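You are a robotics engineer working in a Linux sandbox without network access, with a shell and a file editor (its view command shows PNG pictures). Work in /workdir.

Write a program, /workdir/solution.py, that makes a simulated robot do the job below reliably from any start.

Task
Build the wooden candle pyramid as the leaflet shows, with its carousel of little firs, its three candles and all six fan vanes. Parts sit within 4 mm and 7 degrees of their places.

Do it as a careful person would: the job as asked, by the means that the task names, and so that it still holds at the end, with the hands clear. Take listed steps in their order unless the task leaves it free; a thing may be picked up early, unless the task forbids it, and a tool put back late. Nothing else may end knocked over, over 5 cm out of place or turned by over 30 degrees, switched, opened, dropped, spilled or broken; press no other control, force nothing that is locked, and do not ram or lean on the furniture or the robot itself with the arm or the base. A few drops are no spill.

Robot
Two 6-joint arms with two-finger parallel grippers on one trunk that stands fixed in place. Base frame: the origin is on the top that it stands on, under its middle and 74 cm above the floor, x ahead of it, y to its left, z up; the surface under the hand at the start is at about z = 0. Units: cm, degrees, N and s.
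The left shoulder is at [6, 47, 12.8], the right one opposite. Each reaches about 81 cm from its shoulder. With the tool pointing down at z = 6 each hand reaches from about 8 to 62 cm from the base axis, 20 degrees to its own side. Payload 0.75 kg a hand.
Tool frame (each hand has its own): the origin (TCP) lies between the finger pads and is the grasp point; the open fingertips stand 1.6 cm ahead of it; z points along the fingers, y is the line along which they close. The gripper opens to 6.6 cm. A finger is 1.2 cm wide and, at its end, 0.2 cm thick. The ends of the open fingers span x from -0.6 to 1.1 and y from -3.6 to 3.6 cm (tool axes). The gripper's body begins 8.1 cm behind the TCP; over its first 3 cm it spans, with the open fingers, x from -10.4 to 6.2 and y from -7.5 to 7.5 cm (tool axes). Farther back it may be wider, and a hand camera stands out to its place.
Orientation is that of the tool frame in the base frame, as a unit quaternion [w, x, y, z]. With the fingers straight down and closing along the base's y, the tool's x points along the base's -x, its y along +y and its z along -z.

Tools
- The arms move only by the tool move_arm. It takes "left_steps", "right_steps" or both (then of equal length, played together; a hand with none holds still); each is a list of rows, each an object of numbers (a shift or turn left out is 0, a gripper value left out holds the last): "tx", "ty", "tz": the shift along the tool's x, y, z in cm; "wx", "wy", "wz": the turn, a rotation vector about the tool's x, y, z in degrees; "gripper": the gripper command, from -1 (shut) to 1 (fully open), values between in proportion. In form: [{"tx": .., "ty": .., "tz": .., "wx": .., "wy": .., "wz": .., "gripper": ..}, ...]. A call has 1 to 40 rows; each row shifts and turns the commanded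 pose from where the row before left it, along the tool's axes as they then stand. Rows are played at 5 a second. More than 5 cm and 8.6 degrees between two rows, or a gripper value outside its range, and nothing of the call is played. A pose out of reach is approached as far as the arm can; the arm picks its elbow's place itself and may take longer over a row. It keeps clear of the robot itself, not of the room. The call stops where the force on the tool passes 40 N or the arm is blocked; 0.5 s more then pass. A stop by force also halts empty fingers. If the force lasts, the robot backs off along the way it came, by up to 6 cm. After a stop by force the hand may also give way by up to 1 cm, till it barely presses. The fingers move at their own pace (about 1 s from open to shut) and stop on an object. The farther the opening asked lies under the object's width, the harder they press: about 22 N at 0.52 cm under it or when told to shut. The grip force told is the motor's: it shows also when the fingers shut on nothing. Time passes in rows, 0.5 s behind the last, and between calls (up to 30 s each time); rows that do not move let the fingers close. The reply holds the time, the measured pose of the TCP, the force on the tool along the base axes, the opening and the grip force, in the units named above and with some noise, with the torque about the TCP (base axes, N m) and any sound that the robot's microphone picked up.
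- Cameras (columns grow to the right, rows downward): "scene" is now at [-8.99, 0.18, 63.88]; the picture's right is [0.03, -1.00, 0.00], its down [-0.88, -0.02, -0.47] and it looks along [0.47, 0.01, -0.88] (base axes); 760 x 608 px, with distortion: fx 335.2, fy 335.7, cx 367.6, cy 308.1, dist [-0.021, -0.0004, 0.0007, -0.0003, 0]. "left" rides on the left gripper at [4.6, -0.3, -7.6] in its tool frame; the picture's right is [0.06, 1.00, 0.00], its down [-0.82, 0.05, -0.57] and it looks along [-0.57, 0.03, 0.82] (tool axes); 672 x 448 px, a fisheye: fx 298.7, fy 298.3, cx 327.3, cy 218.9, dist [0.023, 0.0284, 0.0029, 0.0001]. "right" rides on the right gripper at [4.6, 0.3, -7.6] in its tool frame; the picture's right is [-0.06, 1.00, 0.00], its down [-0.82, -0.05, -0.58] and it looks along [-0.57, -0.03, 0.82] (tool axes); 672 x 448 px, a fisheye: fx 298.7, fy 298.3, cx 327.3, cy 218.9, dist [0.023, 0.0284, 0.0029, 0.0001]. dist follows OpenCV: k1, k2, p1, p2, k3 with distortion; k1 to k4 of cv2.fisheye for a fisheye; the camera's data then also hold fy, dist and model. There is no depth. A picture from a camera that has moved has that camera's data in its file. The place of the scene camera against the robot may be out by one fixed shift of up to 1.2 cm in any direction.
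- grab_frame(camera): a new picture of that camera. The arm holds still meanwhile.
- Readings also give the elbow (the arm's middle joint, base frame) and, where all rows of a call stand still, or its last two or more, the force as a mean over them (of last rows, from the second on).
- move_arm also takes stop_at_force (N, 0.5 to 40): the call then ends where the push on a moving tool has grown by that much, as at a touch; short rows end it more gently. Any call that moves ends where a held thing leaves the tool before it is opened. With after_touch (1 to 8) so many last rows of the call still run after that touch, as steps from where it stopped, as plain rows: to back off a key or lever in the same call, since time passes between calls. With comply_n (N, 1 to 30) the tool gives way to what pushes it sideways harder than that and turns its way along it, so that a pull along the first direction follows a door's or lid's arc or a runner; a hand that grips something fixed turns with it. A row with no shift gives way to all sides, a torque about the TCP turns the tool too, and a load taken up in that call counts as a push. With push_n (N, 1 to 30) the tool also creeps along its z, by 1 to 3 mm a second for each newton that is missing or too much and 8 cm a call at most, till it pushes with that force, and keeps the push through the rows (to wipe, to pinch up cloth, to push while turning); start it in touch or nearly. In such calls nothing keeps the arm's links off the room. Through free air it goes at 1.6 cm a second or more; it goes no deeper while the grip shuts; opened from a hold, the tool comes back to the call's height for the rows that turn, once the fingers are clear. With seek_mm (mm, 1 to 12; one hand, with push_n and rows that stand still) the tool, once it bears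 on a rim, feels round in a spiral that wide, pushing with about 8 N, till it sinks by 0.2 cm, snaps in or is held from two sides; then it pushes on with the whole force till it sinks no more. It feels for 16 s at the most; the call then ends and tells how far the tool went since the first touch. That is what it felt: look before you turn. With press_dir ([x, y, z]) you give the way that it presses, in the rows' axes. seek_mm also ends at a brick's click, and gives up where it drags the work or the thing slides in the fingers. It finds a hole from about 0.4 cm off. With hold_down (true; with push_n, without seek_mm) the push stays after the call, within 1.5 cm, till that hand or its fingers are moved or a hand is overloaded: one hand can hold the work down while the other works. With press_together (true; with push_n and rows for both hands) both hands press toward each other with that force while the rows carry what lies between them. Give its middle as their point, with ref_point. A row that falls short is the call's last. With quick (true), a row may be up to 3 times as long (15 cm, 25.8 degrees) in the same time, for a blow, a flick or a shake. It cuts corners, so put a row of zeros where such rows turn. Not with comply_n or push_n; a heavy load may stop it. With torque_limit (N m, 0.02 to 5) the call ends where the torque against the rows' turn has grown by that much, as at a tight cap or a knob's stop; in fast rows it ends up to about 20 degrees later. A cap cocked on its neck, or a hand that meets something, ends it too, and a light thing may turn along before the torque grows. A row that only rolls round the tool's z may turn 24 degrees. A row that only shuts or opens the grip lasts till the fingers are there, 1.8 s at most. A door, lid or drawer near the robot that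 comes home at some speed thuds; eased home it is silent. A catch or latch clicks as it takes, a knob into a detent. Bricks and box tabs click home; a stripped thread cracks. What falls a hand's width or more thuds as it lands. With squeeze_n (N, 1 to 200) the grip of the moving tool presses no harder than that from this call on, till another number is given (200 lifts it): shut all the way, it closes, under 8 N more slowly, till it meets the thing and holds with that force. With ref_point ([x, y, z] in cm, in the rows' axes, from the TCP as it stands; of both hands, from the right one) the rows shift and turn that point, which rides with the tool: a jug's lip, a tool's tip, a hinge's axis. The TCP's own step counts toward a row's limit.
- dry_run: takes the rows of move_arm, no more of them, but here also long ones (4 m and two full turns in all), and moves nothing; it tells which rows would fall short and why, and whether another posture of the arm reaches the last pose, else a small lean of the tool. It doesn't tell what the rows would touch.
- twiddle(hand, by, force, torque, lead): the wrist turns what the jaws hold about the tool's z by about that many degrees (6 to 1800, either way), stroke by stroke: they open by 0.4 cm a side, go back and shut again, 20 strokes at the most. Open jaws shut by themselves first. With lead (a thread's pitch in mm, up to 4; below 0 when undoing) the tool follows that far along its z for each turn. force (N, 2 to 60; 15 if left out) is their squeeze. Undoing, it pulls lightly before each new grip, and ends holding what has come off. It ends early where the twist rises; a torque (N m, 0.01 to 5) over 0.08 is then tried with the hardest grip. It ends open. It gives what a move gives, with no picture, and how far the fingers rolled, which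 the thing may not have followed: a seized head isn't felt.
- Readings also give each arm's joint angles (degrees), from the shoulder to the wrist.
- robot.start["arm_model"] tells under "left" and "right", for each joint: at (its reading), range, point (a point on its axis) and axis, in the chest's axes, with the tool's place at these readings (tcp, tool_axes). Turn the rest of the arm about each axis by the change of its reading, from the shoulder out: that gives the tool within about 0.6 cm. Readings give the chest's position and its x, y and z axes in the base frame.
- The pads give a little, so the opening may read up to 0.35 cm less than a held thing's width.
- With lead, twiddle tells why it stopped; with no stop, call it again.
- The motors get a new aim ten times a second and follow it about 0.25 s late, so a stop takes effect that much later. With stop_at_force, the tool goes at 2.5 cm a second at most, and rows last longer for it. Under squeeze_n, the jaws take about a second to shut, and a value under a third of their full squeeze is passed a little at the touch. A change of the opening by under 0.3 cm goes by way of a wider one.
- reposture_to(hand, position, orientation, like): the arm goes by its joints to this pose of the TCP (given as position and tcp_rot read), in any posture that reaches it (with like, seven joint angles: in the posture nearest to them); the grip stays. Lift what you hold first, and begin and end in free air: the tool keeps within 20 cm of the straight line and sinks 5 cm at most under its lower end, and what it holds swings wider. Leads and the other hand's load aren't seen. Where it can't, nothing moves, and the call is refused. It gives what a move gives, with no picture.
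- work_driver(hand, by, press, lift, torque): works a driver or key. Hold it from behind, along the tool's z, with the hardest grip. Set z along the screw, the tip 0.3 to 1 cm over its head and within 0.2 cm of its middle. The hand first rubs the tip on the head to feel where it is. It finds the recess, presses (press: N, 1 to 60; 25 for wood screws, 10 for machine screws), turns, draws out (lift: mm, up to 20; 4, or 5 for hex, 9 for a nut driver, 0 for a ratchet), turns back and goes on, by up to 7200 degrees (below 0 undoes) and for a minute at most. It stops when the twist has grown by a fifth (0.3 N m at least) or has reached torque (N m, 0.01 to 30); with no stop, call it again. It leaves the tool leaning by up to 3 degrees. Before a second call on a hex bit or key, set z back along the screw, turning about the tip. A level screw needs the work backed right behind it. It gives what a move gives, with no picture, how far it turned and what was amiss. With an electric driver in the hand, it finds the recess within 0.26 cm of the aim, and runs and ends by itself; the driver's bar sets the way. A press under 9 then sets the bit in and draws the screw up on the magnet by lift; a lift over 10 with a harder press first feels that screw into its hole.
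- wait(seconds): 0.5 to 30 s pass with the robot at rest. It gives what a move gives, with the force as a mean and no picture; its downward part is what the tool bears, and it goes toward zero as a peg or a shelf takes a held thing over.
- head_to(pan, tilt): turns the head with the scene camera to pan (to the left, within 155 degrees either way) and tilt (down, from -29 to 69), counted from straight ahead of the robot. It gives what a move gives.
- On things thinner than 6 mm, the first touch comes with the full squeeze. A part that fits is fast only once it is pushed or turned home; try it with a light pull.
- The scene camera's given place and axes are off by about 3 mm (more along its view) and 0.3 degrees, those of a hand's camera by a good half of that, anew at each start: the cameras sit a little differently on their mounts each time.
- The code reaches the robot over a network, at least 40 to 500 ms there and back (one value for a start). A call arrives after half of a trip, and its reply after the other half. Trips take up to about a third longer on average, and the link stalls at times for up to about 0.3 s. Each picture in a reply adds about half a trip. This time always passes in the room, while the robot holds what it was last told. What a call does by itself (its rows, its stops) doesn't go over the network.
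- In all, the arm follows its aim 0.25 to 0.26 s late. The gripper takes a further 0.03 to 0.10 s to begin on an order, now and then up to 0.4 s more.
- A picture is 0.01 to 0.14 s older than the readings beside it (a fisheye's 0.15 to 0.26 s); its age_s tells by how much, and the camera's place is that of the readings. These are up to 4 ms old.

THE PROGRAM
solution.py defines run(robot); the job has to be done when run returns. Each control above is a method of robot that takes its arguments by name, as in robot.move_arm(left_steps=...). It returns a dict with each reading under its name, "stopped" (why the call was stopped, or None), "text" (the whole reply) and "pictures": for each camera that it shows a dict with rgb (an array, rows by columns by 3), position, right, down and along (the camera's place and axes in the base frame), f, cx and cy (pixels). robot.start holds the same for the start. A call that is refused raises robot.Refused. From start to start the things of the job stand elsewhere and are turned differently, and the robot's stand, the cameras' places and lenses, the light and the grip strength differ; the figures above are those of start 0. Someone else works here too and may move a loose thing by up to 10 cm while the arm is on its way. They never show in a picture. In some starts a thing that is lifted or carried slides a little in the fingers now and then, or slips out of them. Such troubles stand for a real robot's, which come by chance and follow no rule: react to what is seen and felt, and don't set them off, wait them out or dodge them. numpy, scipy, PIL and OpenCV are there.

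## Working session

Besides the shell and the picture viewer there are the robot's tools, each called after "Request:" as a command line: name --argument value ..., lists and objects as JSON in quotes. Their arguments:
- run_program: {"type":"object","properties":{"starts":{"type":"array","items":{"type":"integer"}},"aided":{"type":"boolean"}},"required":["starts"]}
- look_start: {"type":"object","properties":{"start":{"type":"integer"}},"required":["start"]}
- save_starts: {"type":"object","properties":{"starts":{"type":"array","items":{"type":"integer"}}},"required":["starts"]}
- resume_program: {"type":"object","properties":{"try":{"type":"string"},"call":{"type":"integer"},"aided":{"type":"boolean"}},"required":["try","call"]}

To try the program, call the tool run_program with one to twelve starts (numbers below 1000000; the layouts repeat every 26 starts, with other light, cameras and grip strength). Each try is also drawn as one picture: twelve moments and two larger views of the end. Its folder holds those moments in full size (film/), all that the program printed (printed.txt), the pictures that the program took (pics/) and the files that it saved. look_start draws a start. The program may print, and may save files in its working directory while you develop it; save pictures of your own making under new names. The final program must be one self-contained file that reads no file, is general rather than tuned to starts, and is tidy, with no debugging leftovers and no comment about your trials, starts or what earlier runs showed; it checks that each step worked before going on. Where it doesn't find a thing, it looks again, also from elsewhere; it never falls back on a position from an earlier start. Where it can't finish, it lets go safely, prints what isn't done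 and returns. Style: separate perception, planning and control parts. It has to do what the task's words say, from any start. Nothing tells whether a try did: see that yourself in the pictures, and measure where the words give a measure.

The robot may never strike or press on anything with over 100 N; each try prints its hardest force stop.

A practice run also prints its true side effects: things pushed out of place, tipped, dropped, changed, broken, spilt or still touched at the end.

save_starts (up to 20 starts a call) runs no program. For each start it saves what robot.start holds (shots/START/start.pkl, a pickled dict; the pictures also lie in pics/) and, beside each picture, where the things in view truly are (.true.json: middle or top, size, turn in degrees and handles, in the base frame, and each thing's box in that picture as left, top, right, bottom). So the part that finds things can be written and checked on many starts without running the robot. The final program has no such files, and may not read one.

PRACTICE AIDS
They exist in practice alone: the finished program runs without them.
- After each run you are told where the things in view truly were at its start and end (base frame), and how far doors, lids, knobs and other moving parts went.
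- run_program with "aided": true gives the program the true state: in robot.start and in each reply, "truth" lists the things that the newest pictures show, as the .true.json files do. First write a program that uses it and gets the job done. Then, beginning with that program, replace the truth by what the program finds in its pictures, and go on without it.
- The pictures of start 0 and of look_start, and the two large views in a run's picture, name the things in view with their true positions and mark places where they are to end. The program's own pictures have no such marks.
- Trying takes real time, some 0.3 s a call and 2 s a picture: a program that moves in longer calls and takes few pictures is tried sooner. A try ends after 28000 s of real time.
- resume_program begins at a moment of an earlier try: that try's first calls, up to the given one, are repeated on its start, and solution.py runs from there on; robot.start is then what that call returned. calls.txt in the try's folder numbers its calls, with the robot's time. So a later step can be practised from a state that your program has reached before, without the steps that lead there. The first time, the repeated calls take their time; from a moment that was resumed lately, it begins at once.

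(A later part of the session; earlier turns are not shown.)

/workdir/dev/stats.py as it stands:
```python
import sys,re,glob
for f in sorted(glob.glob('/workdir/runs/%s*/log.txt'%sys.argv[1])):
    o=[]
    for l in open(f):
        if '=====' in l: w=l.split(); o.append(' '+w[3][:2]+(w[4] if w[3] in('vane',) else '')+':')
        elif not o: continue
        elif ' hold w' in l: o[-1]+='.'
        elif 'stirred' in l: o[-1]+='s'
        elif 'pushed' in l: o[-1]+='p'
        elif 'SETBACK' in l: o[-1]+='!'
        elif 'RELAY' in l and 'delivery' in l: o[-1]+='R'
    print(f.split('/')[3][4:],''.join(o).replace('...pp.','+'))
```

Request:
run_program --starts '[304,305,306,307,308,309,310,311,312,313,302,328]' --aided true

```text
start 304: the program ran to its end; ended at 1025 s after 491 calls; force stops 0; side effects: none; picture: runs/021_start304/film.png
truly, at the start (base frame, cm): pyramid base middle [31.0, 5.2, 1.8], turned 88.0 degrees; spindle middle [44.8, -13.1, 9.4], turned -93.0 degrees; carousel disc middle [19.8, -23.8, 1.4], turned 110.0 degrees; three-armed yoke middle [47.8, -24.8, 1.4], turned 87.0 degrees; fan hub middle [48.4, 0.3, 2.4], turned 161.0 degrees; little fir middle [19.6, 20.3, 2.7], turned -70.0 degrees; pillar middle [28.7, -12.1, 7.4], turned -93.0 degrees; pyramid candle middle [40.4, 21.5, 3.9], turned -90.0 degrees; little fir middle [19.8, 30.5, 2.7], turned 3.0 degrees; pillar middle [34.0, -12.4, 7.4], turned -93.0 degrees; pyramid candle middle [45.7, 21.5, 3.9], turned -90.0 degrees; little fir middle [26.1, 25.6, 2.3], turned 52.0 degrees; pillar middle [39.3, -12.7, 7.4], turned -93.0 degrees; pyramid candle middle [51.0, 21.5, 3.9], turned -90.0 degrees; fan vane middle [11.2, 29.4, 0.7], turned -134.0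 degrees; fan vane middle [29.8, 35.4, 2.6], turned 90.0 degrees
truly, at the end (base frame, cm): pyramid base middle [31.1, 5.2, 1.8], turned 88.0 degrees; carousel disc middle [31.0, 5.2, 4.8], turned 152.0 degrees; three-armed yoke middle [29.4, 5.3, 12.9], turned 88.0 degrees; fan hub middle [31.1, 5.2, 18.4], turned 151.0 degrees; little fir middle [32.7, 2.5, 6.6], turned -29.0 degrees; pillar middle [34.6, 10.8, 6.8], turned -130.0 degrees; pyramid candle middle [27.2, 12.5, 5.3], turned -102.0 degrees; little fir middle [32.5, 8.0, 6.6], turned -143.0 degrees; pillar middle [34.2, -0.6, 6.8], turned -52.0 degrees; pyramid candle middle [39.4, 4.9, 5.3], turned 128.0 degrees; little fir middle [27.9, 5.1, 6.6], turned 5.0 degrees; pillar middle [24.4, 5.5, 6.8], turned 178.0 degrees; pyramid candle middle [26.7, -1.8, 5.3], turned -12.0 degrees; fan vane middle [31.2, -1.4, 18.4], turned -89.0 degrees; fan vane middle [25.3, 8.4, 18.4], turned 151.0 degrees; fan vane middle [30.9, 11.8, 18.4], turned 91.0 degrees
The pyramid is built.
calls 491 t 1024.9

start 305: the program ran to its end; ended at 957 s after 499 calls; force stops 0; side effects: none; picture: runs/021_start305/film.png
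truly, at the start (base frame, cm): pyramid base middle [25.4, 6.8, 1.8], turned -83.0 degrees; spindle middle [37.1, -10.8, 9.4], turned -91.0 degrees; carousel disc middle [4.0, -16.1, 1.4], turned -47.0 degrees; three-armed yoke middle [29.3, -21.4, 1.4], turned -174.0 degrees; fan hub middle [41.8, -18.7, 2.4], turned -79.0 degrees; little fir middle [11.3, 30.2, 2.7], turned 27.0 degrees; pillar middle [21.0, -10.4, 7.4], turned -91.0 degrees; pyramid candle middle [29.5, 23.1, 3.9], turned -92.0 degrees; little fir middle [9.8, 16.5, 2.7], turned 37.0 degrees; pillar middle [26.3, -10.5, 7.4], turned -91.0 degrees; pyramid candle middle [34.8, 22.9, 3.9], turned -92.0 degrees; little fir middle [14.3, 36.7, 2.7], turned -164.0 degrees; pillar middle [31.6, -10.6, 7.4], turned -91.0 degrees; pyramid candle middle [40.1, 22.7, 3.9], turned -92.0 degrees; fan vane middle [19.5, 38.1, 2.6], turned 90.0 degrees; fan vane middle [24.8, 38.1, 2.6], turned 90.0 degrees
truly, at the end (base frame, cm): pyramid base middle [25.4, 6.8, 1.8], turned -83.0 degrees; spindle middle [25.4, 6.8, 9.2], turned -135.0 degrees; carousel disc middle [25.4, 6.8, 4.8], turned -88.0 degrees; three-armed yoke middle [27.1, 7.0, 12.9], turned -83.0 degrees; fan hub middle [25.4, 6.9, 18.4], turned -89.0 degrees; little fir middle [26.9, 9.6, 6.6], turned 80.0 degrees; pillar middle [21.5, 12.1, 6.8], turned -93.0 degrees; pyramid candle middle [17.2, 5.8, 5.3], turned -82.0 degrees; little fir middle [27.1, 4.1, 6.6], turned 25.0 degrees; pillar middle [22.9, 0.7, 6.8], turned 138.0 degrees; pyramid candle middle [30.4, 0.2, 5.3], turned -172.0 degrees; little fir middle [22.3, 6.7, 6.6], turned 95.0 degrees; pillar middle [32.0, 7.6, 6.8], turned -103.0 degrees; pyramid candle middle [28.7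, 14.4, 5.3], turned 167.0 degrees; fan vane middle [25.5, 0.2, 18.4], turned -89.0 degrees; fan vane middle [31.1, 10.2, 18.4], turned 31.0 degrees
The pyramid is built.
calls 499 t 957.1

start 306: the program ran to its end; ended at 1163 s after 534 calls; force stops 0; side effects: none; picture: runs/021_start306/film.png
truly, at the start (base frame, cm): pyramid base middle [40.4, 6.1, 1.8], turned -176.0 degrees; spindle middle [41.4, -10.6, 9.4], turned -90.0 degrees; carousel disc middle [18.1, -21.8, 1.4], turned -12.0 degrees; three-armed yoke middle [46.1, -25.7, 1.4], turned 90.0 degrees; fan hub middle [32.8, -23.3, 2.4], turned 116.0 degrees; little fir middle [16.3, 4.6, 2.7], turned 17.0 degrees; pillar middle [25.4, -10.5, 7.4], turned -90.0 degrees; pyramid candle middle [40.4, 21.5, 3.9], turned -90.0 degrees; little fir middle [43.3, 44.8, 2.7], turned -93.0 degrees; pillar middle [30.7, -10.5, 7.4], turned -90.0 degrees; pyramid candle middle [45.7, 21.5, 3.9], turned -90.0 degrees; little fir middle [19.3, 43.2, 2.7], turned -147.0 degrees; pillar middle [36.0, -10.5, 7.4], turned -90.0 degrees; pyramid candle middle [51.0, 21.5, 3.9], turned -90.0 degrees; fan vane middle [11.1, 18.6, 0.7], turned 108.0 degrees; fan vane middle [12.2, 32.1, 0.7], turned 136.0 degrees
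truly, at the end (base frame, cm): pyramid base middle [40.6, 6.3, 1.8], turned -176.0 degrees; spindle middle [40.5, 6.3, 9.2], turned -156.0 degrees; carousel disc middle [40.6, 6.3, 4.8], turned 45.0 degrees; three-armed yoke middle [39.1, 7.1, 12.9], turned 64.0 degrees; fan hub middle [40.6, 6.3, 18.4], turned 29.0 degrees; little fir middle [42.8, 4.0, 6.6], turned -13.0 degrees; pillar middle [41.0, -0.3, 6.8], turned -87.0 degrees; pyramid candle middle [33.7, 1.6, 5.3], turned -55.0 degrees; little fir middle [41.4, 9.3, 6.6], turned -72.0 degrees; pillar middle [46.1, 10.0, 6.8], turned 173.0 degrees; pyramid candle middle [48.1, 2.7, 5.3], turned 83.0 degrees; little fir middle [37.5, 5.4, 6.6], turned 78.0 degrees; pillar middle [34.6, 9.2, 6.8], turned 156.0 degrees; pyramid candle middle [40.0, 14.5, 5.3], turned 173.0 degrees; fan vane middle [46.3, 2.9, 18.4], turned -31.0 degrees; fan vane middle [40.4, -0.3, 18.4], turned -91.0 degrees
Setback: the fingers missed the vane
The pyramid is built.
calls 534 t 1162.8

start 307: the program ran to its end; ended at 987 s after 497 calls; force stops 0; side effects: none; picture: runs/021_start307/film.png
truly, at the start (base frame, cm): pyramid base middle [33.8, 5.5, 1.8], turned -90.0 degrees; spindle middle [37.9, -8.9, 9.4], turned -85.0 degrees; carousel disc middle [10.0, -15.8, 1.4], turned -137.0 degrees; three-armed yoke middle [39.5, -22.9, 1.4], turned -82.0 degrees; fan hub middle [54.2, -21.4, 2.4], turned 5.0 degrees; little fir middle [19.7, 1.1, 2.7], turned 47.0 degrees; pillar middle [21.8, -10.1, 7.4], turned -85.0 degrees; pyramid candle middle [40.1, 19.5, 3.9], turned -88.0 degrees; little fir middle [47.8, 4.9, 2.7], turned -16.0 degrees; pillar middle [27.1, -9.6, 7.4], turned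 -85.0 degrees; pyramid candle middle [45.4, 19.6, 3.9], turned -88.0 degrees; little fir middle [59.1, 36.1, 2.7], turned -162.0 degrees; pillar middle [32.4, -9.2, 7.4], turned -85.0 degrees; pyramid candle middle [50.7, 19.8, 3.9], turned -88.0 degrees; fan vane middle [24.5, 35.4, 2.6], turned 90.0 degrees; fan vane middle [14.3, 11.2, 0.7], turned -110.0 degrees
truly, at the end (base frame, cm): pyramid base middle [33.9, 5.6, 1.8], turned -90.0 degrees; spindle middle [33.9, 5.6, 9.2], turned -157.0 degrees; carousel disc middle [33.9, 5.6, 4.8], turned -87.0 degrees; three-armed yoke middle [35.5, 5.6, 12.9], turned -90.0 degrees; fan hub middle [33.8, 5.6, 18.4], turned -31.0 degrees; little fir middle [35.4, 8.4, 6.6], turned -17.0 degrees; pillar middle [30.6, -0.1, 6.8], turned -23.0 degrees; pyramid candle middle [25.6, 5.6, 5.3], turned -100.0 degrees; little fir middle [35.6, 2.9, 6.6], turned 32.0 degrees; pillar middle [40.5, 5.6, 6.8], turned -179.0 degrees; pyramid candle middle [38.1, 12.8, 5.3], turned 174.0 degrees; little fir middle [30.7, 5.5, 6.6], turned -93.0 degrees; pillar middle [30.6, 11.3, 6.8], turned -59.0 degrees; pyramid candle middle [38.1, -1.6, 5.3], turned -19.0 degrees; fan vane middle [28.1, 9.0, 18.4], turned 149.0 degrees; fan vane middle [39.5, 2.2, 18.4], turned -31.0 degrees
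The pyramid is built.
calls 497 t 987.0

start 308: the program ran to its end; ended at 962 s after 496 calls; force stops 0; side effects: none; picture: runs/021_start308/film.png
truly, at the start (base frame, cm): pyramid base middle [33.8, 6.5, 1.8], turned -88.0 degrees; spindle middle [41.9, -10.2, 9.4], turned -92.0 degrees; carousel disc middle [23.1, -23.9, 1.4], turned -132.0 degrees; three-armed yoke middle [44.8, -22.1, 1.4], turned -94.0 degrees; fan hub middle [48.6, -10.1, 2.4], turned -89.0 degrees; little fir middle [20.1, -7.4, 2.7], turned -100.0 degrees; pillar middle [25.8, -9.6, 7.4], turned -92.0 degrees; pyramid candle middle [40.5, 21.5, 3.9], turned -90.0 degrees; little fir middle [48.9, 7.5, 2.7], turned 0.0 degrees; pillar middle [31.1, -9.8, 7.4], turned -92.0 degrees; pyramid candle middle [45.8, 21.5, 3.9], turned -90.0 degrees; little fir middle [39.4, 44.7, 2.7], turned 61.0 degrees; pillar middle [36.4, -9.9, 7.4], turned -92.0 degrees; pyramid candle middle [51.1, 21.5, 3.9], turned -90.0 degrees; fan vane middle [24.5, 35.4, 2.6], turned 90.0 degrees; fan vane middle [13.1, 24.1, 0.7], turned -115.0 degrees
truly, at the end (base frame, cm): pyramid base middle [33.8, 6.5, 1.8], turned -88.0 degrees; spindle middle [33.8, 6.5, 9.2], turned -154.0 degrees; carousel disc middle [33.8, 6.5, 4.8], turned -85.0 degrees; three-armed yoke middle [35.5, 6.6, 12.9], turned -88.0 degrees; fan hub middle [33.8, 6.4, 18.4], turned -30.0 degrees; little fir middle [35.6, 3.9, 6.6], turned 20.0 degrees; pillar middle [40.4, 6.7, 6.8], turned -166.0 degrees; pyramid candle middle [25.5, 6.2, 5.3], turned -78.0 degrees; little fir middle [30.7, 6.2, 6.6], turned 60.0 degrees; pillar middle [30.3, 12.1, 6.8], turned -39.0 degrees; pyramid candle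 middle [38.2, -0.6, 5.3], turned 1.0 degrees; little fir middle [35.2, 9.3, 6.6], turned 91.0 degrees; pillar middle [30.7, 0.6, 6.8], turned 143.0 degrees; pyramid candle middle [37.7, 13.8, 5.3], turned 152.0 degrees; fan vane middle [39.5, 9.7, 18.4], turned 30.0 degrees; fan vane middle [33.8, -0.2, 18.3], turned -90.0 degrees
The pyramid is built.
calls 496 t 961.8

start 309: the program ran to its end; ended at 976 s after 503 calls; force stops 0; side effects: none; picture: runs/021_start309/film.png
truly, at the start (base frame, cm): pyramid base middle [17.9, 7.5, 1.8], turned -84.0 degrees; spindle middle [30.6, -8.3, 9.4], turned -87.0 degrees; carousel disc middle [16.1, -23.2, 1.4], turned 18.0 degrees; three-armed yoke middle [31.8, -22.3, 1.4], turned -103.0 degrees; fan hub middle [34.6, 14.3, 2.4], turned 8.0 degrees; little fir middle [22.1, 44.1, 2.7], turned -159.0 degrees; pillar middle [14.5, -9.0, 7.4], turned -87.0 degrees; pyramid candle middle [35.5, 21.5, 3.9], turned -90.0 degrees; little fir middle [39.0, -1.8, 2.7], turned 127.0 degrees; pillar middle [19.8, -8.7, 7.4], turned -87.0 degrees; pyramid candle middle [40.8, 21.5, 3.9], turned -90.0 degrees; little fir middle [52.1, 30.9, 2.7], turned -158.0 degrees; pillar middle [25.1, -8.5, 7.4], turned -87.0 degrees; pyramid candle middle [46.1, 21.5, 3.9], turned -90.0 degrees; fan vane middle [17.6, 33.3, 2.6], turned 93.0 degrees; fan vane middle [22.9, 33.6, 2.6], turned 93.0 degrees
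truly, at the end (base frame, cm): pyramid base middle [17.9, 7.5, 1.8], turned -84.0 degrees; spindle middle [17.9, 7.5, 9.2], turned -140.0 degrees; carousel disc middle [17.9, 7.5, 4.8], turned 18.0 degrees; three-armed yoke middle [17.3, 6.0, 12.9], turned 156.0 degrees; fan hub middle [17.9, 7.5, 18.4], turned -92.0 degrees; little fir middle [14.8, 8.1, 6.6], turned -73.0 degrees; pillar middle [14.0, 12.8, 6.8], turned -85.0 degrees; pyramid candle middle [21.2, 15.0, 5.3], turned 176.0 degrees; little fir middle [18.9, 4.5, 6.6], turned 152.0 degrees; pillar middle [15.2, 1.4, 6.8], turned -35.0 degrees; pyramid candle middle [22.8, 0.8, 5.3], turned 126.0 degrees; little fir middle [20.0, 9.9, 6.6], turned 130.0 degrees; pillar middle [24.5, 8.2, 6.8], turned -43.0 degrees; pyramid candle middle [9.7, 6.5, 5.3], turned -44.0 degrees; fan vane middle [23.5, 4.0, 18.4], turned -32.0 degrees; fan vane middle [12.2, 10.9, 18.4], turned 148.0 degrees
The pyramid is built.
calls 503 t 976.2

start 310: the program ran to its end; ended at 957 s after 511 calls; force stops 0; side effects: none; picture: runs/021_start310/film.png
truly, at the start (base frame, cm): pyramid base middle [33.6, 9.5, 1.8], turned -90.0 degrees; spindle middle [38.2, -3.9, 9.4], turned -84.0 degrees; carousel disc middle [16.1, -19.3, 1.4], turned -144.0 degrees; three-armed yoke middle [33.8, -16.7, 1.4], turned 173.0 degrees; fan hub middle [49.7, -2.6, 2.4], turned -92.0 degrees; little fir middle [11.4, 21.9, 0.9], turned -97.0 degrees; pillar middle [22.2, -5.3, 7.4], turned -84.0 degrees; pyramid candle middle [40.1, 27.2, 3.9], turned -89.0 degrees; little fir middle [48.0, 8.0, 2.7], turned -7.0 degrees; pillar middle [27.5, -4.8, 7.4], turned -84.0 degrees; pyramid candle middle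 [45.4, 27.3, 3.9], turned -89.0 degrees; little fir middle [18.8, 21.7, 1.0], turned -32.0 degrees; pillar middle [32.7, -4.3, 7.4], turned -84.0 degrees; pyramid candle middle [50.7, 27.4, 3.9], turned -89.0 degrees; fan vane middle [24.5, 40.4, 2.6], turned 90.0 degrees; fan vane middle [7.9, 26.9, 1.2], turned 73.0 degrees
truly, at the end (base frame, cm): pyramid base middle [33.6, 9.5, 1.8], turned -90.0 degrees; spindle middle [33.6, 9.5, 9.2], turned -148.0 degrees; carousel disc middle [33.6, 9.5, 4.8], turned -72.0 degrees; three-armed yoke middle [32.8, 8.1, 12.9], turned 150.0 degrees; fan hub middle [33.6, 9.5, 18.4], turned -90.0 degrees; little fir middle [30.6, 8.6, 6.6], turned 140.0 degrees; pillar middle [40.2, 9.6, 6.8], turned -157.0 degrees; pyramid candle middle [37.8, 2.3, 5.3], turned -119.0 degrees; little fir middle [36.0, 7.4, 6.6], turned -81.0 degrees; pillar middle [30.3, 3.8, 6.8], turned -83.0 degrees; pyramid candle middle [25.3, 9.5, 5.3], turned -101.0 degrees; little fir middle [34.2, 12.6, 6.6], turned -53.0 degrees; pillar middle [30.3, 15.2, 6.8], turned 39.0 degrees; pyramid candle middle [37.7, 16.7, 5.3], turned -171.0 degrees; fan vane middle [39.4, 12.9, 18.4], turned 30.0 degrees; fan vane middle [27.9, 12.9, 18.4], turned 150.0 degrees
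The pyramid is built.
calls 511 t 956.6

start 311: the program ran to its end; ended at 919 s after 493 calls; force stops 0; side effects: none; picture: runs/021_start311/film.png
truly, at the start (base frame, cm): pyramid base middle [30.5, 12.7, 1.8], turned -88.0 degrees; spindle middle [35.1, -2.3, 9.4], turned -86.0 degrees; carousel disc middle [23.9, -16.2, 1.4], turned -79.0 degrees; three-armed yoke middle [44.6, -18.5, 1.4], turned -110.0 degrees; fan hub middle [41.6, -3.7, 2.4], turned -89.0 degrees; little fir middle [16.2, 26.3, 0.9], turned 78.0 degrees; pillar middle [19.0, -3.2, 7.4], turned -86.0 degrees; pyramid candle middle [38.8, 27.6, 3.9], turned -89.0 degrees; little fir middle [45.3, 22.6, 2.7], turned 12.0 degrees; pillar middle [24.3, -2.9, 7.4], turned -86.0 degrees; pyramid candle middle [44.1, 27.7, 3.9], turned -89.0 degrees; little fir middle [51.1, 20.0, 2.7], turned -130.0 degrees; pillar middle [29.6, -2.5, 7.4], turned -86.0 degrees; pyramid candle middle [49.4, 27.8, 3.9], turned -89.0 degrees; fan vane middle [21.1, 47.9, 0.7], turned -146.0 degrees; fan vane middle [49.1, 11.0, 0.7], turned -102.0 degrees
truly, at the end (base frame, cm): pyramid base middle [30.6, 12.7, 1.8], turned -88.0 degrees; spindle middle [30.6, 12.7, 9.2], turned -151.0 degrees; carousel disc middle [30.6, 12.7, 4.8], turned 159.0 degrees; three-armed yoke middle [32.2, 12.7, 12.9], turned -88.0 degrees; fan hub middle [30.6, 12.6, 18.4], turned -151.0 degrees; little fir middle [27.5, 12.1, 6.6], turned -58.0 degrees; pillar middle [37.2, 12.9, 6.8], turned -147.0 degrees; pyramid candle middle [35.0, 5.6, 5.3], turned -178.0 degrees; little fir middle [31.7, 15.6, 6.6], turned -166.0 degrees; pillar middle [27.5, 6.8, 6.8], turned -70.0 degrees;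 pyramid candle middle [34.5, 20.0, 5.3], turned 153.0 degrees; little fir middle [32.6, 10.2, 6.6], turned 48.0 degrees; pillar middle [27.1, 18.3, 6.8], turned 52.0 degrees; pyramid candle middle [22.3, 12.3, 5.3], turned -98.0 degrees; fan vane middle [24.9, 16.1, 18.4], turned 149.0 degrees; fan vane middle [36.3, 9.2, 18.4], turned -31.0 degrees
The pyramid is built.
calls 493 t 919.3

start 312: the program ran to its end; ended at 1061 s after 505 calls; force stops 0; side effects: none; picture: runs/021_start312/film.png
truly, at the start (base frame, cm): pyramid base middle [33.8, 5.5, 1.8], turned -90.0 degrees; spindle middle [40.2, -8.5, 9.4], turned -92.0 degrees; carousel disc middle [21.5, -26.5, 1.4], turned 58.0 degrees; three-armed yoke middle [54.8, -25.0, 1.4], turned 1.0 degrees; fan hub middle [35.4, -16.6, 2.4], turned -5.0 degrees; little fir middle [18.6, 20.8, 2.7], turned -80.0 degrees; pillar middle [24.1, -7.9, 7.4], turned -92.0 degrees; pyramid candle middle [40.5, 21.5, 3.9], turned -90.0 degrees; little fir middle [47.9, 17.3, 2.7], turned 69.0 degrees; pillar middle [29.4, -8.1, 7.4], turned -92.0 degrees; pyramid candle middle [45.8, 21.5, 3.9], turned -90.0 degrees; little fir middle [47.6, 0.9, 2.7], turned -24.0 degrees; pillar middle [34.7, -8.2, 7.4], turned -92.0 degrees; pyramid candle middle [51.1, 21.5, 3.9], turned -90.0 degrees; fan vane middle [22.5, 41.3, 0.7], turned -32.0 degrees; fan vane middle [13.6, -8.6, 0.7], turned -103.0 degrees
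truly, at the end (base frame, cm): pyramid base middle [33.8, 5.5, 1.8], turned -90.0 degrees; spindle middle [33.8, 5.5, 9.2], turned -147.0 degrees; carousel disc middle [33.9, 5.5, 4.8], turned -99.0 degrees; three-armed yoke middle [33.0, 7.0, 12.9], turned 30.0 degrees; fan hub middle [33.9, 5.5, 18.4], turned -27.0 degrees; little fir middle [35.9, 7.9, 6.6], turned 154.0 degrees; pillar middle [30.6, 11.2, 6.8], turned -121.0 degrees; pyramid candle middle [25.6, 5.5, 5.3], turned -88.0 degrees; little fir middle [30.7, 6.0, 6.6], turned -20.0 degrees; pillar middle [30.5, -0.2, 6.8], turned -99.0 degrees; pyramid candle middle [38.0, 12.7, 5.3], turned 170.0 degrees; little fir middle [35.0, 2.5, 6.6], turned 37.0 degrees; pillar middle [40.4, 5.5, 6.8], turned -20.0 degrees; pyramid candle middle [37.9, -1.7, 5.3], turned -32.0 degrees; fan vane middle [28.0, 8.5, 18.4], turned 153.0 degrees; fan vane middle [39.8, 2.5, 18.4], turned -27.0 degrees
The pyramid is built.
calls 505 t 1061.4

start 313: the program ran to its end; ended at 972 s after 508 calls; force stops 0; side effects: none; picture: runs/021_start313/film.png
truly, at the start (base frame, cm): pyramid base middle [32.5, 5.4, 1.8], turned -89.0 degrees; spindle middle [42.7, -12.7, 9.4], turned -90.0 degrees; carousel disc middle [16.7, -19.3, 1.4], turned 103.0 degrees; three-armed yoke middle [45.1, -25.4, 1.4], turned -106.0 degrees; fan hub middle [48.6, -2.6, 2.4], turned 3.0 degrees; little fir middle [50.7, 7.4, 2.7], turned 23.0 degrees; pillar middle [26.6, -12.5, 7.4], turned -90.0 degrees; pyramid candle middle [39.5, 19.6, 3.9], turned -94.0 degrees; little fir middle [17.0, 36.5, 2.7], turned 127.0 degrees; pillar middle [31.9, -12.5, 7.4], turned -90.0 degrees; pyramid candle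 middle [44.8, 19.2, 3.9], turned -94.0 degrees; little fir middle [18.1, 0.2, 2.7], turned -130.0 degrees; pillar middle [37.2, -12.5, 7.4], turned -90.0 degrees; pyramid candle middle [50.1, 18.8, 3.9], turned -94.0 degrees; fan vane middle [16.3, 26.4, 0.7], turned -94.0 degrees; fan vane middle [11.4, 9.5, 0.7], turned -93.0 degrees
truly, at the end (base frame, cm): pyramid base middle [32.5, 5.4, 1.8], turned -89.0 degrees; spindle middle [32.5, 5.3, 9.2], turned -142.0 degrees; carousel disc middle [32.5, 5.4, 4.8], turned 155.0 degrees; three-armed yoke middle [31.7, 6.8, 12.9], turned 31.0 degrees; fan hub middle [32.6, 5.3, 18.4], turned -34.0 degrees; little fir middle [29.3, 5.0, 6.6], turned 59.0 degrees; pyramid candle middle [24.3, 5.2, 5.3], turned -99.0 degrees; little fir middle [33.9, 8.2, 6.6], turned -73.0 degrees; pillar middle [29.1, 11.0, 6.8], turned -130.0 degrees; pyramid candle middle [36.8, -1.7, 5.3], turned -8.0 degrees; little fir middle [34.3, 2.8, 6.6], turned -155.0 degrees; pillar middle [29.4, -0.4, 6.8], turned -158.0 degrees; pyramid candle middle [36.5, 12.6, 5.3], turned 161.0 degrees; fan vane middle [26.6, 2.4, 18.4], turned -154.0 degrees; fan vane middle [27.1, 9.0, 18.5], turned 146.0 degrees; fan vane middle [38.5, 8.2, 18.4], turned 26.0 degrees
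The pyramid is built.
calls 508 t 972.4

start 302: the program ran to its end; ended at 1268 s after 539 calls; force stops 1, the hardest at 40 N; side effects: none; picture: runs/021_start302/film.png
truly, at the start (base frame, cm): pyramid base middle [33.8, 5.5, 1.8], turned -90.0 degrees; spindle middle [45.4, -9.1, 9.4], turned -90.0 degrees; carousel disc middle [15.6, -18.1, 1.4], turned -92.0 degrees; three-armed yoke middle [43.3, -22.9, 1.4], turned -68.0 degrees; fan hub middle [50.4, 7.5, 2.4], turned 98.0 degrees; little fir middle [18.7, 5.6, 2.7], turned -66.0 degrees; pillar middle [29.4, -8.9, 7.4], turned -90.0 degrees; pyramid candle middle [39.4, 22.5, 3.9], turned -84.0 degrees; little fir middle [16.0, 11.5, 2.7], turned 138.0 degrees; pillar middle [34.7, -8.9, 7.4], turned -90.0 degrees; pyramid candle middle [44.6, 23.0, 3.9], turned -84.0 degrees; little fir middle [29.3, 16.3, 2.0], turned -116.0 degrees; pillar middle [40.0, -9.0, 7.4], turned -90.0 degrees; pyramid candle middle [49.9, 23.5, 3.9], turned -84.0 degrees; fan vane middle [24.5, 35.4, 2.6], turned 90.0 degrees; fan vane middle [29.8, 35.4, 2.6], turned 90.0 degrees
truly, at the end (base frame, cm): pyramid base middle [33.7, 5.3, 1.8], turned -90.0 degrees; spindle middle [33.6, 5.3, 9.2], turned -166.0 degrees; carousel disc middle [33.7, 5.3, 4.8], turned 147.0 degrees; three-armed yoke middle [32.9, 3.8, 12.9], turned 150.0 degrees; fan hub middle [33.5, 5.4, 18.4], turned 89.0 degrees; little fir middle [30.5, 5.5, 6.6], turned -55.0 degrees; pillar middle [30.4, 11.0, 6.8], turned -128.0 degrees; pyramid candle middle [37.8, 12.5, 5.3], turned 158.0 degrees; little fir middle [35.4, 7.9, 6.6], turned -145.0 degrees; pillar middle [30.4, -0.4, 6.8], turned 132.0 degrees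; pyramid candle middle [37.9, -1.9, 5.3], turned -42.0 degrees; little fir middle [35.1, 2.4, 6.6], turned 162.0 degrees; pillar middle [40.3, 5.3, 6.8], turned -113.0 degrees; pyramid candle middle [25.4, 5.3, 5.3], turned 89.0 degrees; fan vane middle [33.4, -1.3, 18.6], turned -91.0 degrees; fan vane middle [39.3, 8.6, 18.6], turned 29.0 degrees
Setback: the yoke does not go in
Setback: the vane cannot be taken as it lies
Setback: stopped in row 3 (left hand): the force on the tool passed its limit at 40 N (the readings are from after the stop); the commanded pose is now the measured one
Setback: stopped in row 1 (left hand): the arm was blocked; the commanded pose is now the measured one
Setback: stopped in row 1 (left hand): the arm was blocked; the commanded pose is now the measured one
Setback: stopped in row 1 (left hand): the arm was blocked; the commanded pose is now the measured one
Setback: stopped in row 1 (left hand): the arm was blocked; the commanded pose is now the measured one
Setback: stopped in row 1 (left hand): the arm was blocked; the commanded pose is now the measured one
Setback: stopped in row 1 (left hand): the arm was blocked; the commanded pose is now the measured one
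Not fitted: 1 x vane
calls 539 t 1267.9

start 328: the program ran to its end; ended at 971 s after 488 calls; force stops 0; side effects: none; picture: runs/021_start328/film.png
truly, at the start (base frame, cm): pyramid base middle [33.8, 5.5, 1.8], turned -90.0 degrees; spindle middle [45.4, -9.1, 9.4], turned -90.0 degrees; carousel disc middle [15.6, -18.1, 1.4], turned -92.0 degrees; three-armed yoke middle [43.3, -22.9, 1.4], turned -67.0 degrees; fan hub middle [50.4, 7.5, 2.4], turned 98.0 degrees; little fir middle [18.7, 5.6, 2.7], turned -66.0 degrees; pillar middle [29.4, -8.9, 7.4], turned -90.0 degrees; pyramid candle middle [39.4, 22.5, 3.9], turned -84.0 degrees; little fir middle [16.0, 11.5, 2.7], turned 138.0 degrees; pillar middle [34.7, -8.9, 7.4], turned -90.0 degrees; pyramid candle middle [44.6, 23.0, 3.9], turned -84.0 degrees; little fir middle [29.3, 16.3, 2.0], turned -116.0 degrees; pillar middle [40.0, -8.9, 7.4], turned -90.0 degrees; pyramid candle middle [49.9, 23.5, 3.9], turned -84.0 degrees; fan vane middle [24.5, 35.4, 2.6], turned 90.0 degrees; fan vane middle [29.8, 35.4, 2.6], turned 90.0 degrees
truly, at the end (base frame, cm): pyramid base middle [33.8, 5.5, 1.8], turned -90.0 degrees; spindle middle [33.8, 5.6, 9.2], turned -151.0 degrees; carousel disc middle [33.8, 5.5, 4.8], turned 150.0 degrees; three-armed yoke middle [33.0, 7.0, 12.9], turned 30.0 degrees; fan hub middle [33.7, 5.6, 18.4], turned 89.0 degrees; little fir middle [35.4, 2.8, 6.6], turned -39.0 degrees; pillar middle [30.5, 11.2, 6.8], turned -101.0 degrees; pyramid candle middle [25.5, 5.5, 5.3], turned -52.0 degrees; little fir middle [30.6, 5.5, 6.6], turned -75.0 degrees; pillar middle [40.5, 5.5, 6.8], turned -160.0 degrees; pyramid candle middle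 [38.0, -1.7, 5.3], turned -99.0 degrees; little fir middle [35.4, 8.3, 6.6], turned -164.0 degrees; pillar middle [30.5, -0.2, 6.8], turned -112.0 degrees; pyramid candle middle [38.0, 12.7, 5.3], turned 139.0 degrees; fan vane middle [39.4, 2.2, 18.4], turned -31.0 degrees; fan vane middle [39.5, 8.8, 18.4], turned 29.0 degrees
The pyramid is built.
calls 488 t 970.6
```

```bash
cd /workdir/dev; cat lg.sh; python3 stats.py 021; grep -n "etback" ../runs/021_start302/log.txt | cut -c1-200; ls ../runs/021_start302 | head -30
```

```text
#!/bin/bash
# compact log: lg.sh run from to [grep]
sed -E "s/\| (left|right) joints allow a turn about the tool's z of: \[[^]]*\]//; s/array\(//g; s/\]\)/]/g; s/ +/ /g; s/\[ /[/g; s/ \]/]/g; s/ ,/,/g; s/g\[\] //; s/ cpu[0-9.]*//; s/([^0-9])0\./\1./g; s/, / /g" /workdir/runs/$1/log.txt | awk -v a=${2:-0} -v b=${3:-99999} '{n=substr($1,2)+0; if (n>=a && n<=b) print}' | grep -E "${4:-.}"
start302  sp:..pp. di:..pp. fi:+p. fi:+ fi:..pp. pi:..pp. pi:..pp. pi:+ yo:..sp..p..sp....sp.! yo:R. yo:...p..pp. ca:+ ca:+ ca:..pp. hu:+ va1:+ va2:+ va3:+ va4:..pp. va5:..pp. va6:!!!!!!!!
start304  sp:..pp. di:..pp. fi:+ fi:..pp. fi:+ pi:..pp. pi:+ pi:..pp. yo:...p..pp. ca:.+ ca:+ ca:..pp. hu:+ va1:..pp. va2:..pp. va3:..pp. va4:..pp. va5:..pp. va6:..pp.
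start305  sp:+ di:..pp. fi:+ fi:..pp. fi:..pp. pi:..pp. pi:..pp. pi:+ yo:...p..pp. ca:+ ca:+ ca:+ hu:..pp. va1:..pp. va2:..spp. va3:+ va4:..pp. va5:+ va6:..spp.
start306  sp:..spp.p. di:+ fi:..pp. fi:..pp. fi:..pp. pi:.+ pi:..pp. pi:..pp. yo:..p..pp. ca:..pp. ca:..pp. ca:+ hu:..pp. va1:..pp. va2:+ va3:..pp. va4:! va4:.R. va4:+ va5:..pp. va6:+
start307  sp:..pp. di:..pp. fi:+ fi:+ fi:+ pi:+ pi:..pp. pi:..pp. yo:..p..pp. ca:+ ca:+ ca:+ hu:..pp. va1:..pp. va2:..pp. va3:..pp. va4:+ va5:..pp. va6:..pp.
start308  sp:..pp. di:..pp. fi:..pp. fi:..pp. fi:+ pi:..pp. pi:..pp. pi:+ yo:..p..pp. ca:+ ca:+ ca:..pp. hu:+ va1:..pp. va2:..pp. va3:+ va4:+ va5:+ va6:..pp.
start309  sp:+ di:..pp. fi:+ fi:+ fi:+ pi:+ pi:+ pi:..pp. yo:..p..pp. ca:+ ca:..pp. ca:+ hu:+ va1:..pp. va2:..pp. va3:..sp..sp..pp. va4:..pp. va5:+ va6:..pp.
start310  sp:+ di:..pp. fi:+ fi:..pp. fi:+ pi:+ pi:+ pi:+ yo:..p..pp. ca:+ ca:+ ca:..pp. hu:+ va1:+ va2:..pp. va3:..pp. va4:..pp. va5:+ va6:.R. va6:..pp.
start311  sp:..pp. di:..pp. fi:+ fi:+ fi:+ pi:+ pi:..pp. pi:..pp. yo:..p..pp. ca:+ ca:+ ca:..pp. hu:..pp. va1:+ va2:..pp. va3:..pp. va4:..pp. va5:..pp. va6:+p.
start312  sp:..pp. di:..pp. fi:+ fi:+ fi:..pp. pi:+ pi:+ pi:+ yo:..p..pp. ca:..pp. ca:+ ca:...spp. hu:..pp. va1:..pp. va2:..pp. va3:+ va4:+p. va5:..pp. va6:..+
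start313  sp:..pp. di:..pp. fi:...sp..pp. fi:+ fi:..pp. pi:+ pi:..pp. pi:+ yo:..p..pp. ca:+ ca:+ ca:..pp. hu:+ va1:+ va2:+ va3:+ va4:..pp. va5:..pp. va6:+
start328  sp:+ di:..pp. fi:+ fi:+ fi:..pp. pi:+ pi:+ pi:+ yo:..p..pp. ca:+ ca:+ ca:..pp. hu:+ va1:..pp. va2:..pp. va3:..pp. va4:..pp. va5:+ va6:+
calls.txt
dbg
film
film.png
log.txt
moves.pkl
pics
printed.txt
solution.py
```

View /workdir/runs/021_start302/film.png

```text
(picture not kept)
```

```bash
cd /workdir/dev; ./lg.sh 021_start302 500 9999 | cut -c1-260 | tail -70; tail -14 ../runs/021_start302/calls.txt | cut -c1-200
```

```text
[505 1192s] mv l n5 F[-5.7 9.3 -5.7] w1.26 gf.0 at [33.63 3.95 24.41]
[505 1192s] miss [-.01 -.23 -.04] dq [-.2 .57 -.91 .17 .25 .02]
[507 1192s] measure ['vane@[33.93 3.75 17.08] tilt4.0 yaw-91 .66'] trims [[.11 .1 -.01 .26 -.03 -.08] [.15 -.04 -.08 .13 -.39 -.01]] TRUE [33.4 -1.4 18.3] tilt6 yaw-91.0 z[16.3 20.3] est[33.8 -1.23 18.36]
[507 1192s] FITTED vane [-.04 -.05 -. -1.06 2.7 .24] TRUE [33.4 -1.4 18.3] tilt6 yaw-91.0 z[16.3 20.3] est[33.8 -1.23 18.36]
[507 1192s] ===== vane 5 0
[507 1192s] plan vane@[40.65 30.58 1.26] tilt3.6 yaw89 left w.45 cost 1.58 to [34.05 7.29 17.13] q [[-23. 23. 100. -4. 55. -110.] [-56. 36. 49. 3. 94. -144.]]
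[508 1202s] mv l n35 g[.05] F[5.1 -2.2 .0] w3.46 gf.1 at [40.67 31.27 8.49]
[508 1202s] miss [-.1 .24 .02] dq [-.3 -.28 .29 1.23 .07 -.46]
[509 1202s] measure ['vane@[40.63 30.56 1.24] tilt3.9 yaw89 .84'] trims [[-. -.01 .03 .34 .42 .02]] TRUE [39.3 8.4 18.7] tilt1 yaw29.0 z[17.1 20.4] est[40.65 35.54 2.5]
[509 1202s] measure ['vane@[40.62 30.56 1.24] tilt3.8 yaw89 .84'] trims [[-. -. .03 .34 .38 .02]] TRUE [39.3 8.4 18.7] tilt1 yaw29.0 z[17.1 20.4] est[40.64 35.55 2.5]
[509 1202s] confirm True vane@[40.62 30.56 1.24] tilt3.8 yaw89 moved .08
[509 1202s] plan vane@[40.62 30.56 1.24] tilt3.8 yaw89 left w.45 cost 1.10 to [34.05 7.29 17.13] q [[-23. 23. 100. -4. 54. -110.] [-56. 36. 49. 3. 94. -144.]]
[510 1205s] mv l n3 g[-.53] F[1.3 -.2 1.6] w1.55 gf.0 at [40.58 31.44 7.52]
[510 1205s] miss [-.08 .01 -.02] dq [-.02 .07 -.05 -.03 .29 -.56]
[511 1206s] mv l n5 F[.7 .4 2.0] w1.55 gf.0 at [40.59 31.31 4.65]
[511 1206s] miss [-.03 -.06 -.15] dq [-.26 .23 -.02 .36 -.07 -.5]
[512 1208s] mv l n2 F[.5 .3 .8] w1.55 gf.1 at [40.61 31.23 4.53]
[512 1208s] miss [-.05 .02 -.03] dq [.05 .01 .06 -.12 .06 .14]
[513 1209s] mv l n1 g[-1.0] F[1.0 .1 4.3] w.32 gf33.6 at [40.57 31.22 4.51]
[514 1211s] mv l n5 F[-.2 -.6 -3.4] w.32 gf33.5 at [40.37 31.29 7.13]
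[514 1211s] miss [.21 -.07 .24] dq [-.03 -.17 -.26 .1 -.13 -.01]
[515 1211s] measure ['vane@[40.41 30.68 3.91] tilt3.2 yaw89 .75'] trims [[. -. . . -. -.]] TRUE [39.3 8.4 18.7] tilt1 yaw29.0 z[17.1 20.4] est[40.43 35.65 5.25]
[515 1211s] hold w.32 moved in hand [.04 -.02 .03 -1.03 -.13 -.28]
[515 1211s] delivery vane@[40.41 30.68 3.91] tilt3.2 yaw89 left w.44 cost .66 to [34.05 7.29 17.13] q [[-55. 36. 48. 2. 95. -144.]]
[515 1211s] CARRY x3 lofty 2.5 2 [3. 3.]
[516 1217s] mv l n22 F[7.4 -8.9 1.9] w.32 gf33.3 at [33.99 7.45 22.76]
[516 1217s] miss [-.08 .25 .49] dq [.56 -1.11 .84 -1.16 -.45 .]
[517 1220s] mv r n10 g[1.0] F[1.1 -6.3 -1.9] w6.59 gf.0 at [21.35 6.32 25.08]
[517 1220s] miss [-.07 -.01 .16] dq [.05 -.14 -.15 .16 .04 -.09]
[517 1220s] watch 2 [21.35 6.32 25.08]
[519 1220s] measure ['vane@[34.31 7.13 19.45] tilt4.3 yaw90 .69' 'hub@[34.17 5.38 16.02] tilt3.2 yaw29 .72'] trims [[.02 -.19 -.03 -.03 -.17 -.05] [.09 .07 -.19 .09 -.15 -.14]] TRUE [39.3 8.4 18.7] tilt1 yaw29.0 z[17.1 20.4] est[34.23 12.01 21.07]
[519 1220s] hold w.32 moved in hand [.01 .01 -.1 -.52 1.47 1.05]
[519 1220s] rel 2 [.02 -.31 .96 -1.15 .35 .13]
[520 1223s] mv l n4 F[5.8 -8.6 2.7] w.32 gf32.8 at [33.75 7.31 22.29]
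[520 1223s] miss [.18 .1 .01] dq [.16 .08 -.14 .21 .09 .34]
[521 1224s] mv l n4 F[5.0 -8.1 3.4] w.32 gf33.0 at [33.88 7.42 22.35]
[521 1224s] miss [.05 . -.05] dq [-.03 .07 -.01 .19 -.03 .14]
[521 1224s] settled [.06 .01 -.05]
[521 1224s] rel 2 [-.01 .05 .5 .14 .13 .14]
[522 1226s] mv l n5 F[3.7 -6.5 2.2] w.32 gf32.8 at [34.03 7.43 21.11]
[522 1226s] miss [-.02 .01 -.17] dq [-.03 .12 .12 .03 . -.11]
[522 1226s] rel 1 [-.02 -.04 .61 -.11 .22 -.07]
[523 1228s] mv l n2 F[2.7 -4.0 2.1] w.32 gf33.1 at [34.07 7.5 20.46]
[523 1228s] miss [-.02 -.05 -.41] dq [. .48 . -.13 .08 .03]
[523 1228s] pushed [.03 -.06 -.04 -.43 .39 .07] l n2 F[2.7 -4.0 2.1] w.32 gf33.1
[523 1228s] pushed [.03 -.06 -.04 -.43 .39 .07] l n2 F[2.7 -4.0 2.1] w.32 gf33.1
[525 1228s] measure ['vane@[34.4 7.15 17.15] tilt6.6 yaw89 .64' 'hub@[34.24 5.37 16.06] tilt2.2 yaw29 .73'] trims [[.01 -.22 -.03 .06 -.02 -.18] [.04 .04 -.24 .16 -.14 -.01]] TRUE [39.4 8.5 18.5] tilt3 yaw29.0 z[16.7 20.3] est[34.31 12.06 18.68]
[525 1228s] hold w.32 moved in hand [-.04 -.16 .06 -2.99 .88 -.61]
[525 1228s] rel 1 [-.03 -.18 .05 -4.56 -.41 -.54]
[526 1233s] mv l n3 g[-.62] F[4.2 -4.1 2.3] w1.22 gf.0 at [34.22 7.6 20.45]
[527 1235s] mv l n4 F[-5.7 7.7 -5.2] w1.22 gf.1 at [33.96 7.61 24.44]
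[527 1235s] miss [.1 -.14 .01] dq [-. .54 -.92 .02 .39 -.32]
[529 1235s] measure ['vane@[34.25 7.16 17.07] tilt6.6 yaw89 .66'] trims [[.03 -.21 -.03 -.03 -.15 -.18] [.09 .04 -.19 .21 -.19 -.08]] TRUE [39.3 8.6 18.6] tilt3 yaw29.0 z[16.9 20.3] est[34.22 12.16 18.28]
[529 1235s] FITTED vane [-.06 -.05 .01 -1.63 2.8 -.] TRUE [39.3 8.6 18.6] tilt3 yaw29.0 z[16.9 20.3] est[34.22 12.16 18.28]
[529 1235s] ===== vane 6 0
[529 1235s] plan vane@[61.82 38.07 .2] tilt32.2 yaw-132 left w.45 cost 4.30 to [35.7 4.51 17.22] q [[-11. 67. 26. 1. 90. 121.] [-58. 36. 50. 7. 82. -27.]]
[531 1247s] mv l n3 F[7.1 -2.0 13.4] w3.53 gf3.5 at [63.02 36.29 8.7]
[531 1247s] miss [-.69 .39 -1.54] dq [-.16 1.1 .86 1.21 1.19 .05]
[532 1247s] measure ['vane@[61.96 36.69 .2] tilt31.6 yaw-131 .12'] trims [[.08 -.1 .08 .19 .15 .01]] TRUE [39.3 8.6 18.6] tilt3 yaw29.0 z[16.9 20.3] est[59.23 32.37 .79]
[532 1247s] measure ['vane@[1.31 -6.84 .33] tilt90.0 yaw52 .42'] trims [[.01 -.01 .03 -.03 .11 .09]] TRUE [33.4 -1.3 18.6] tilt4 yaw-91.0 z[16.8 20.4] est[5.51 -3.98 1.17]
[532 1247s] confirm True vane@[1.31 -6.84 .33] tilt90.0 yaw52 moved 65.52
[532 1247s] plan None
[532 1247s] SETBACK the vane cannot be taken as it lies | l n3 F[7.1 -2.0 13.4] w3.53 gf3.5 
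[533 1254s] SETBACK stopped in row 3 (left hand): the force on the tool passed its limit at 40 N (the readings are from after the stop); the commanded pose is now the measured one | l n21 F[-200.8 35.0 -33.2] w3.42 gf.1 stopped in row 3 (left hand): the force 
[534 1257s] SETBACK stopped in row 1 (left hand): the arm was blocked; the commanded pose is now the measured one | l n21 F[-197.3 34.5 -33.1] w3.42 gf.1 stopped in row 1 (left hand): the arm was blocked; the commanded pose is now the measured one stops so far
[535 1259s] SETBACK stopped in row 1 (left hand): the arm was blocked; the commanded pose is now the measured one | l n21 F[-188.0 33.6 -31.2] w3.42 gf.1 stopped in row 1 (left hand): the arm was blocked; the commanded pose is now the measured one stops so far
[536 1262s] SETBACK stopped in row 1 (left hand): the arm was blocked; the commanded pose is now the measured one | l n21 F[-197.7 33.9 -32.5] w3.42 gf.0 stopped in row 1 (left hand): the arm was blocked; the commanded pose is now the measured one stops so far
[537 1264s] SETBACK stopped in row 1 (left hand): the arm was blocked; the commanded pose is now the measured one | l n21 F[-194.0 34.7 -32.7] w3.42 gf.0 stopped in row 1 (left hand): the arm was blocked; the commanded pose is now the measured one stops so far
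[538 1266s] SETBACK stopped in row 1 (left hand): the arm was blocked; the commanded pose is now the measured one | l n21 F[-196.9 34.5 -32.6] w3.42 gf.0 stopped in row 1 (left hand): the arm was blocked; the commanded pose is now the measured one stops so far
[539 1268s] SETBACK stopped in row 1 (left hand): the arm was blocked; the commanded pose is now the measured one | l n21 F[-195.3 34.6 -33.1] w3.42 gf.1 stopped in row 1 (left hand): the arm was blocked; the commanded pose is now the measured one stops so far
526 1233.1 s move_arm
527 1234.7 s move_arm
528 1235.0 s grab_frame
529 1235.4 s grab_frame
530 1245.8 s move_arm
531 1247.3 s move_arm
532 1247.5 s grab_frame
533 1254.3 s move_arm
534 1257.1 s move_arm
535 1259.1 s move_arm
536 1261.9 s move_arm
537 1263.9 s move_arm
538 1265.9 s move_arm
539 1267.9 s move_arm
```

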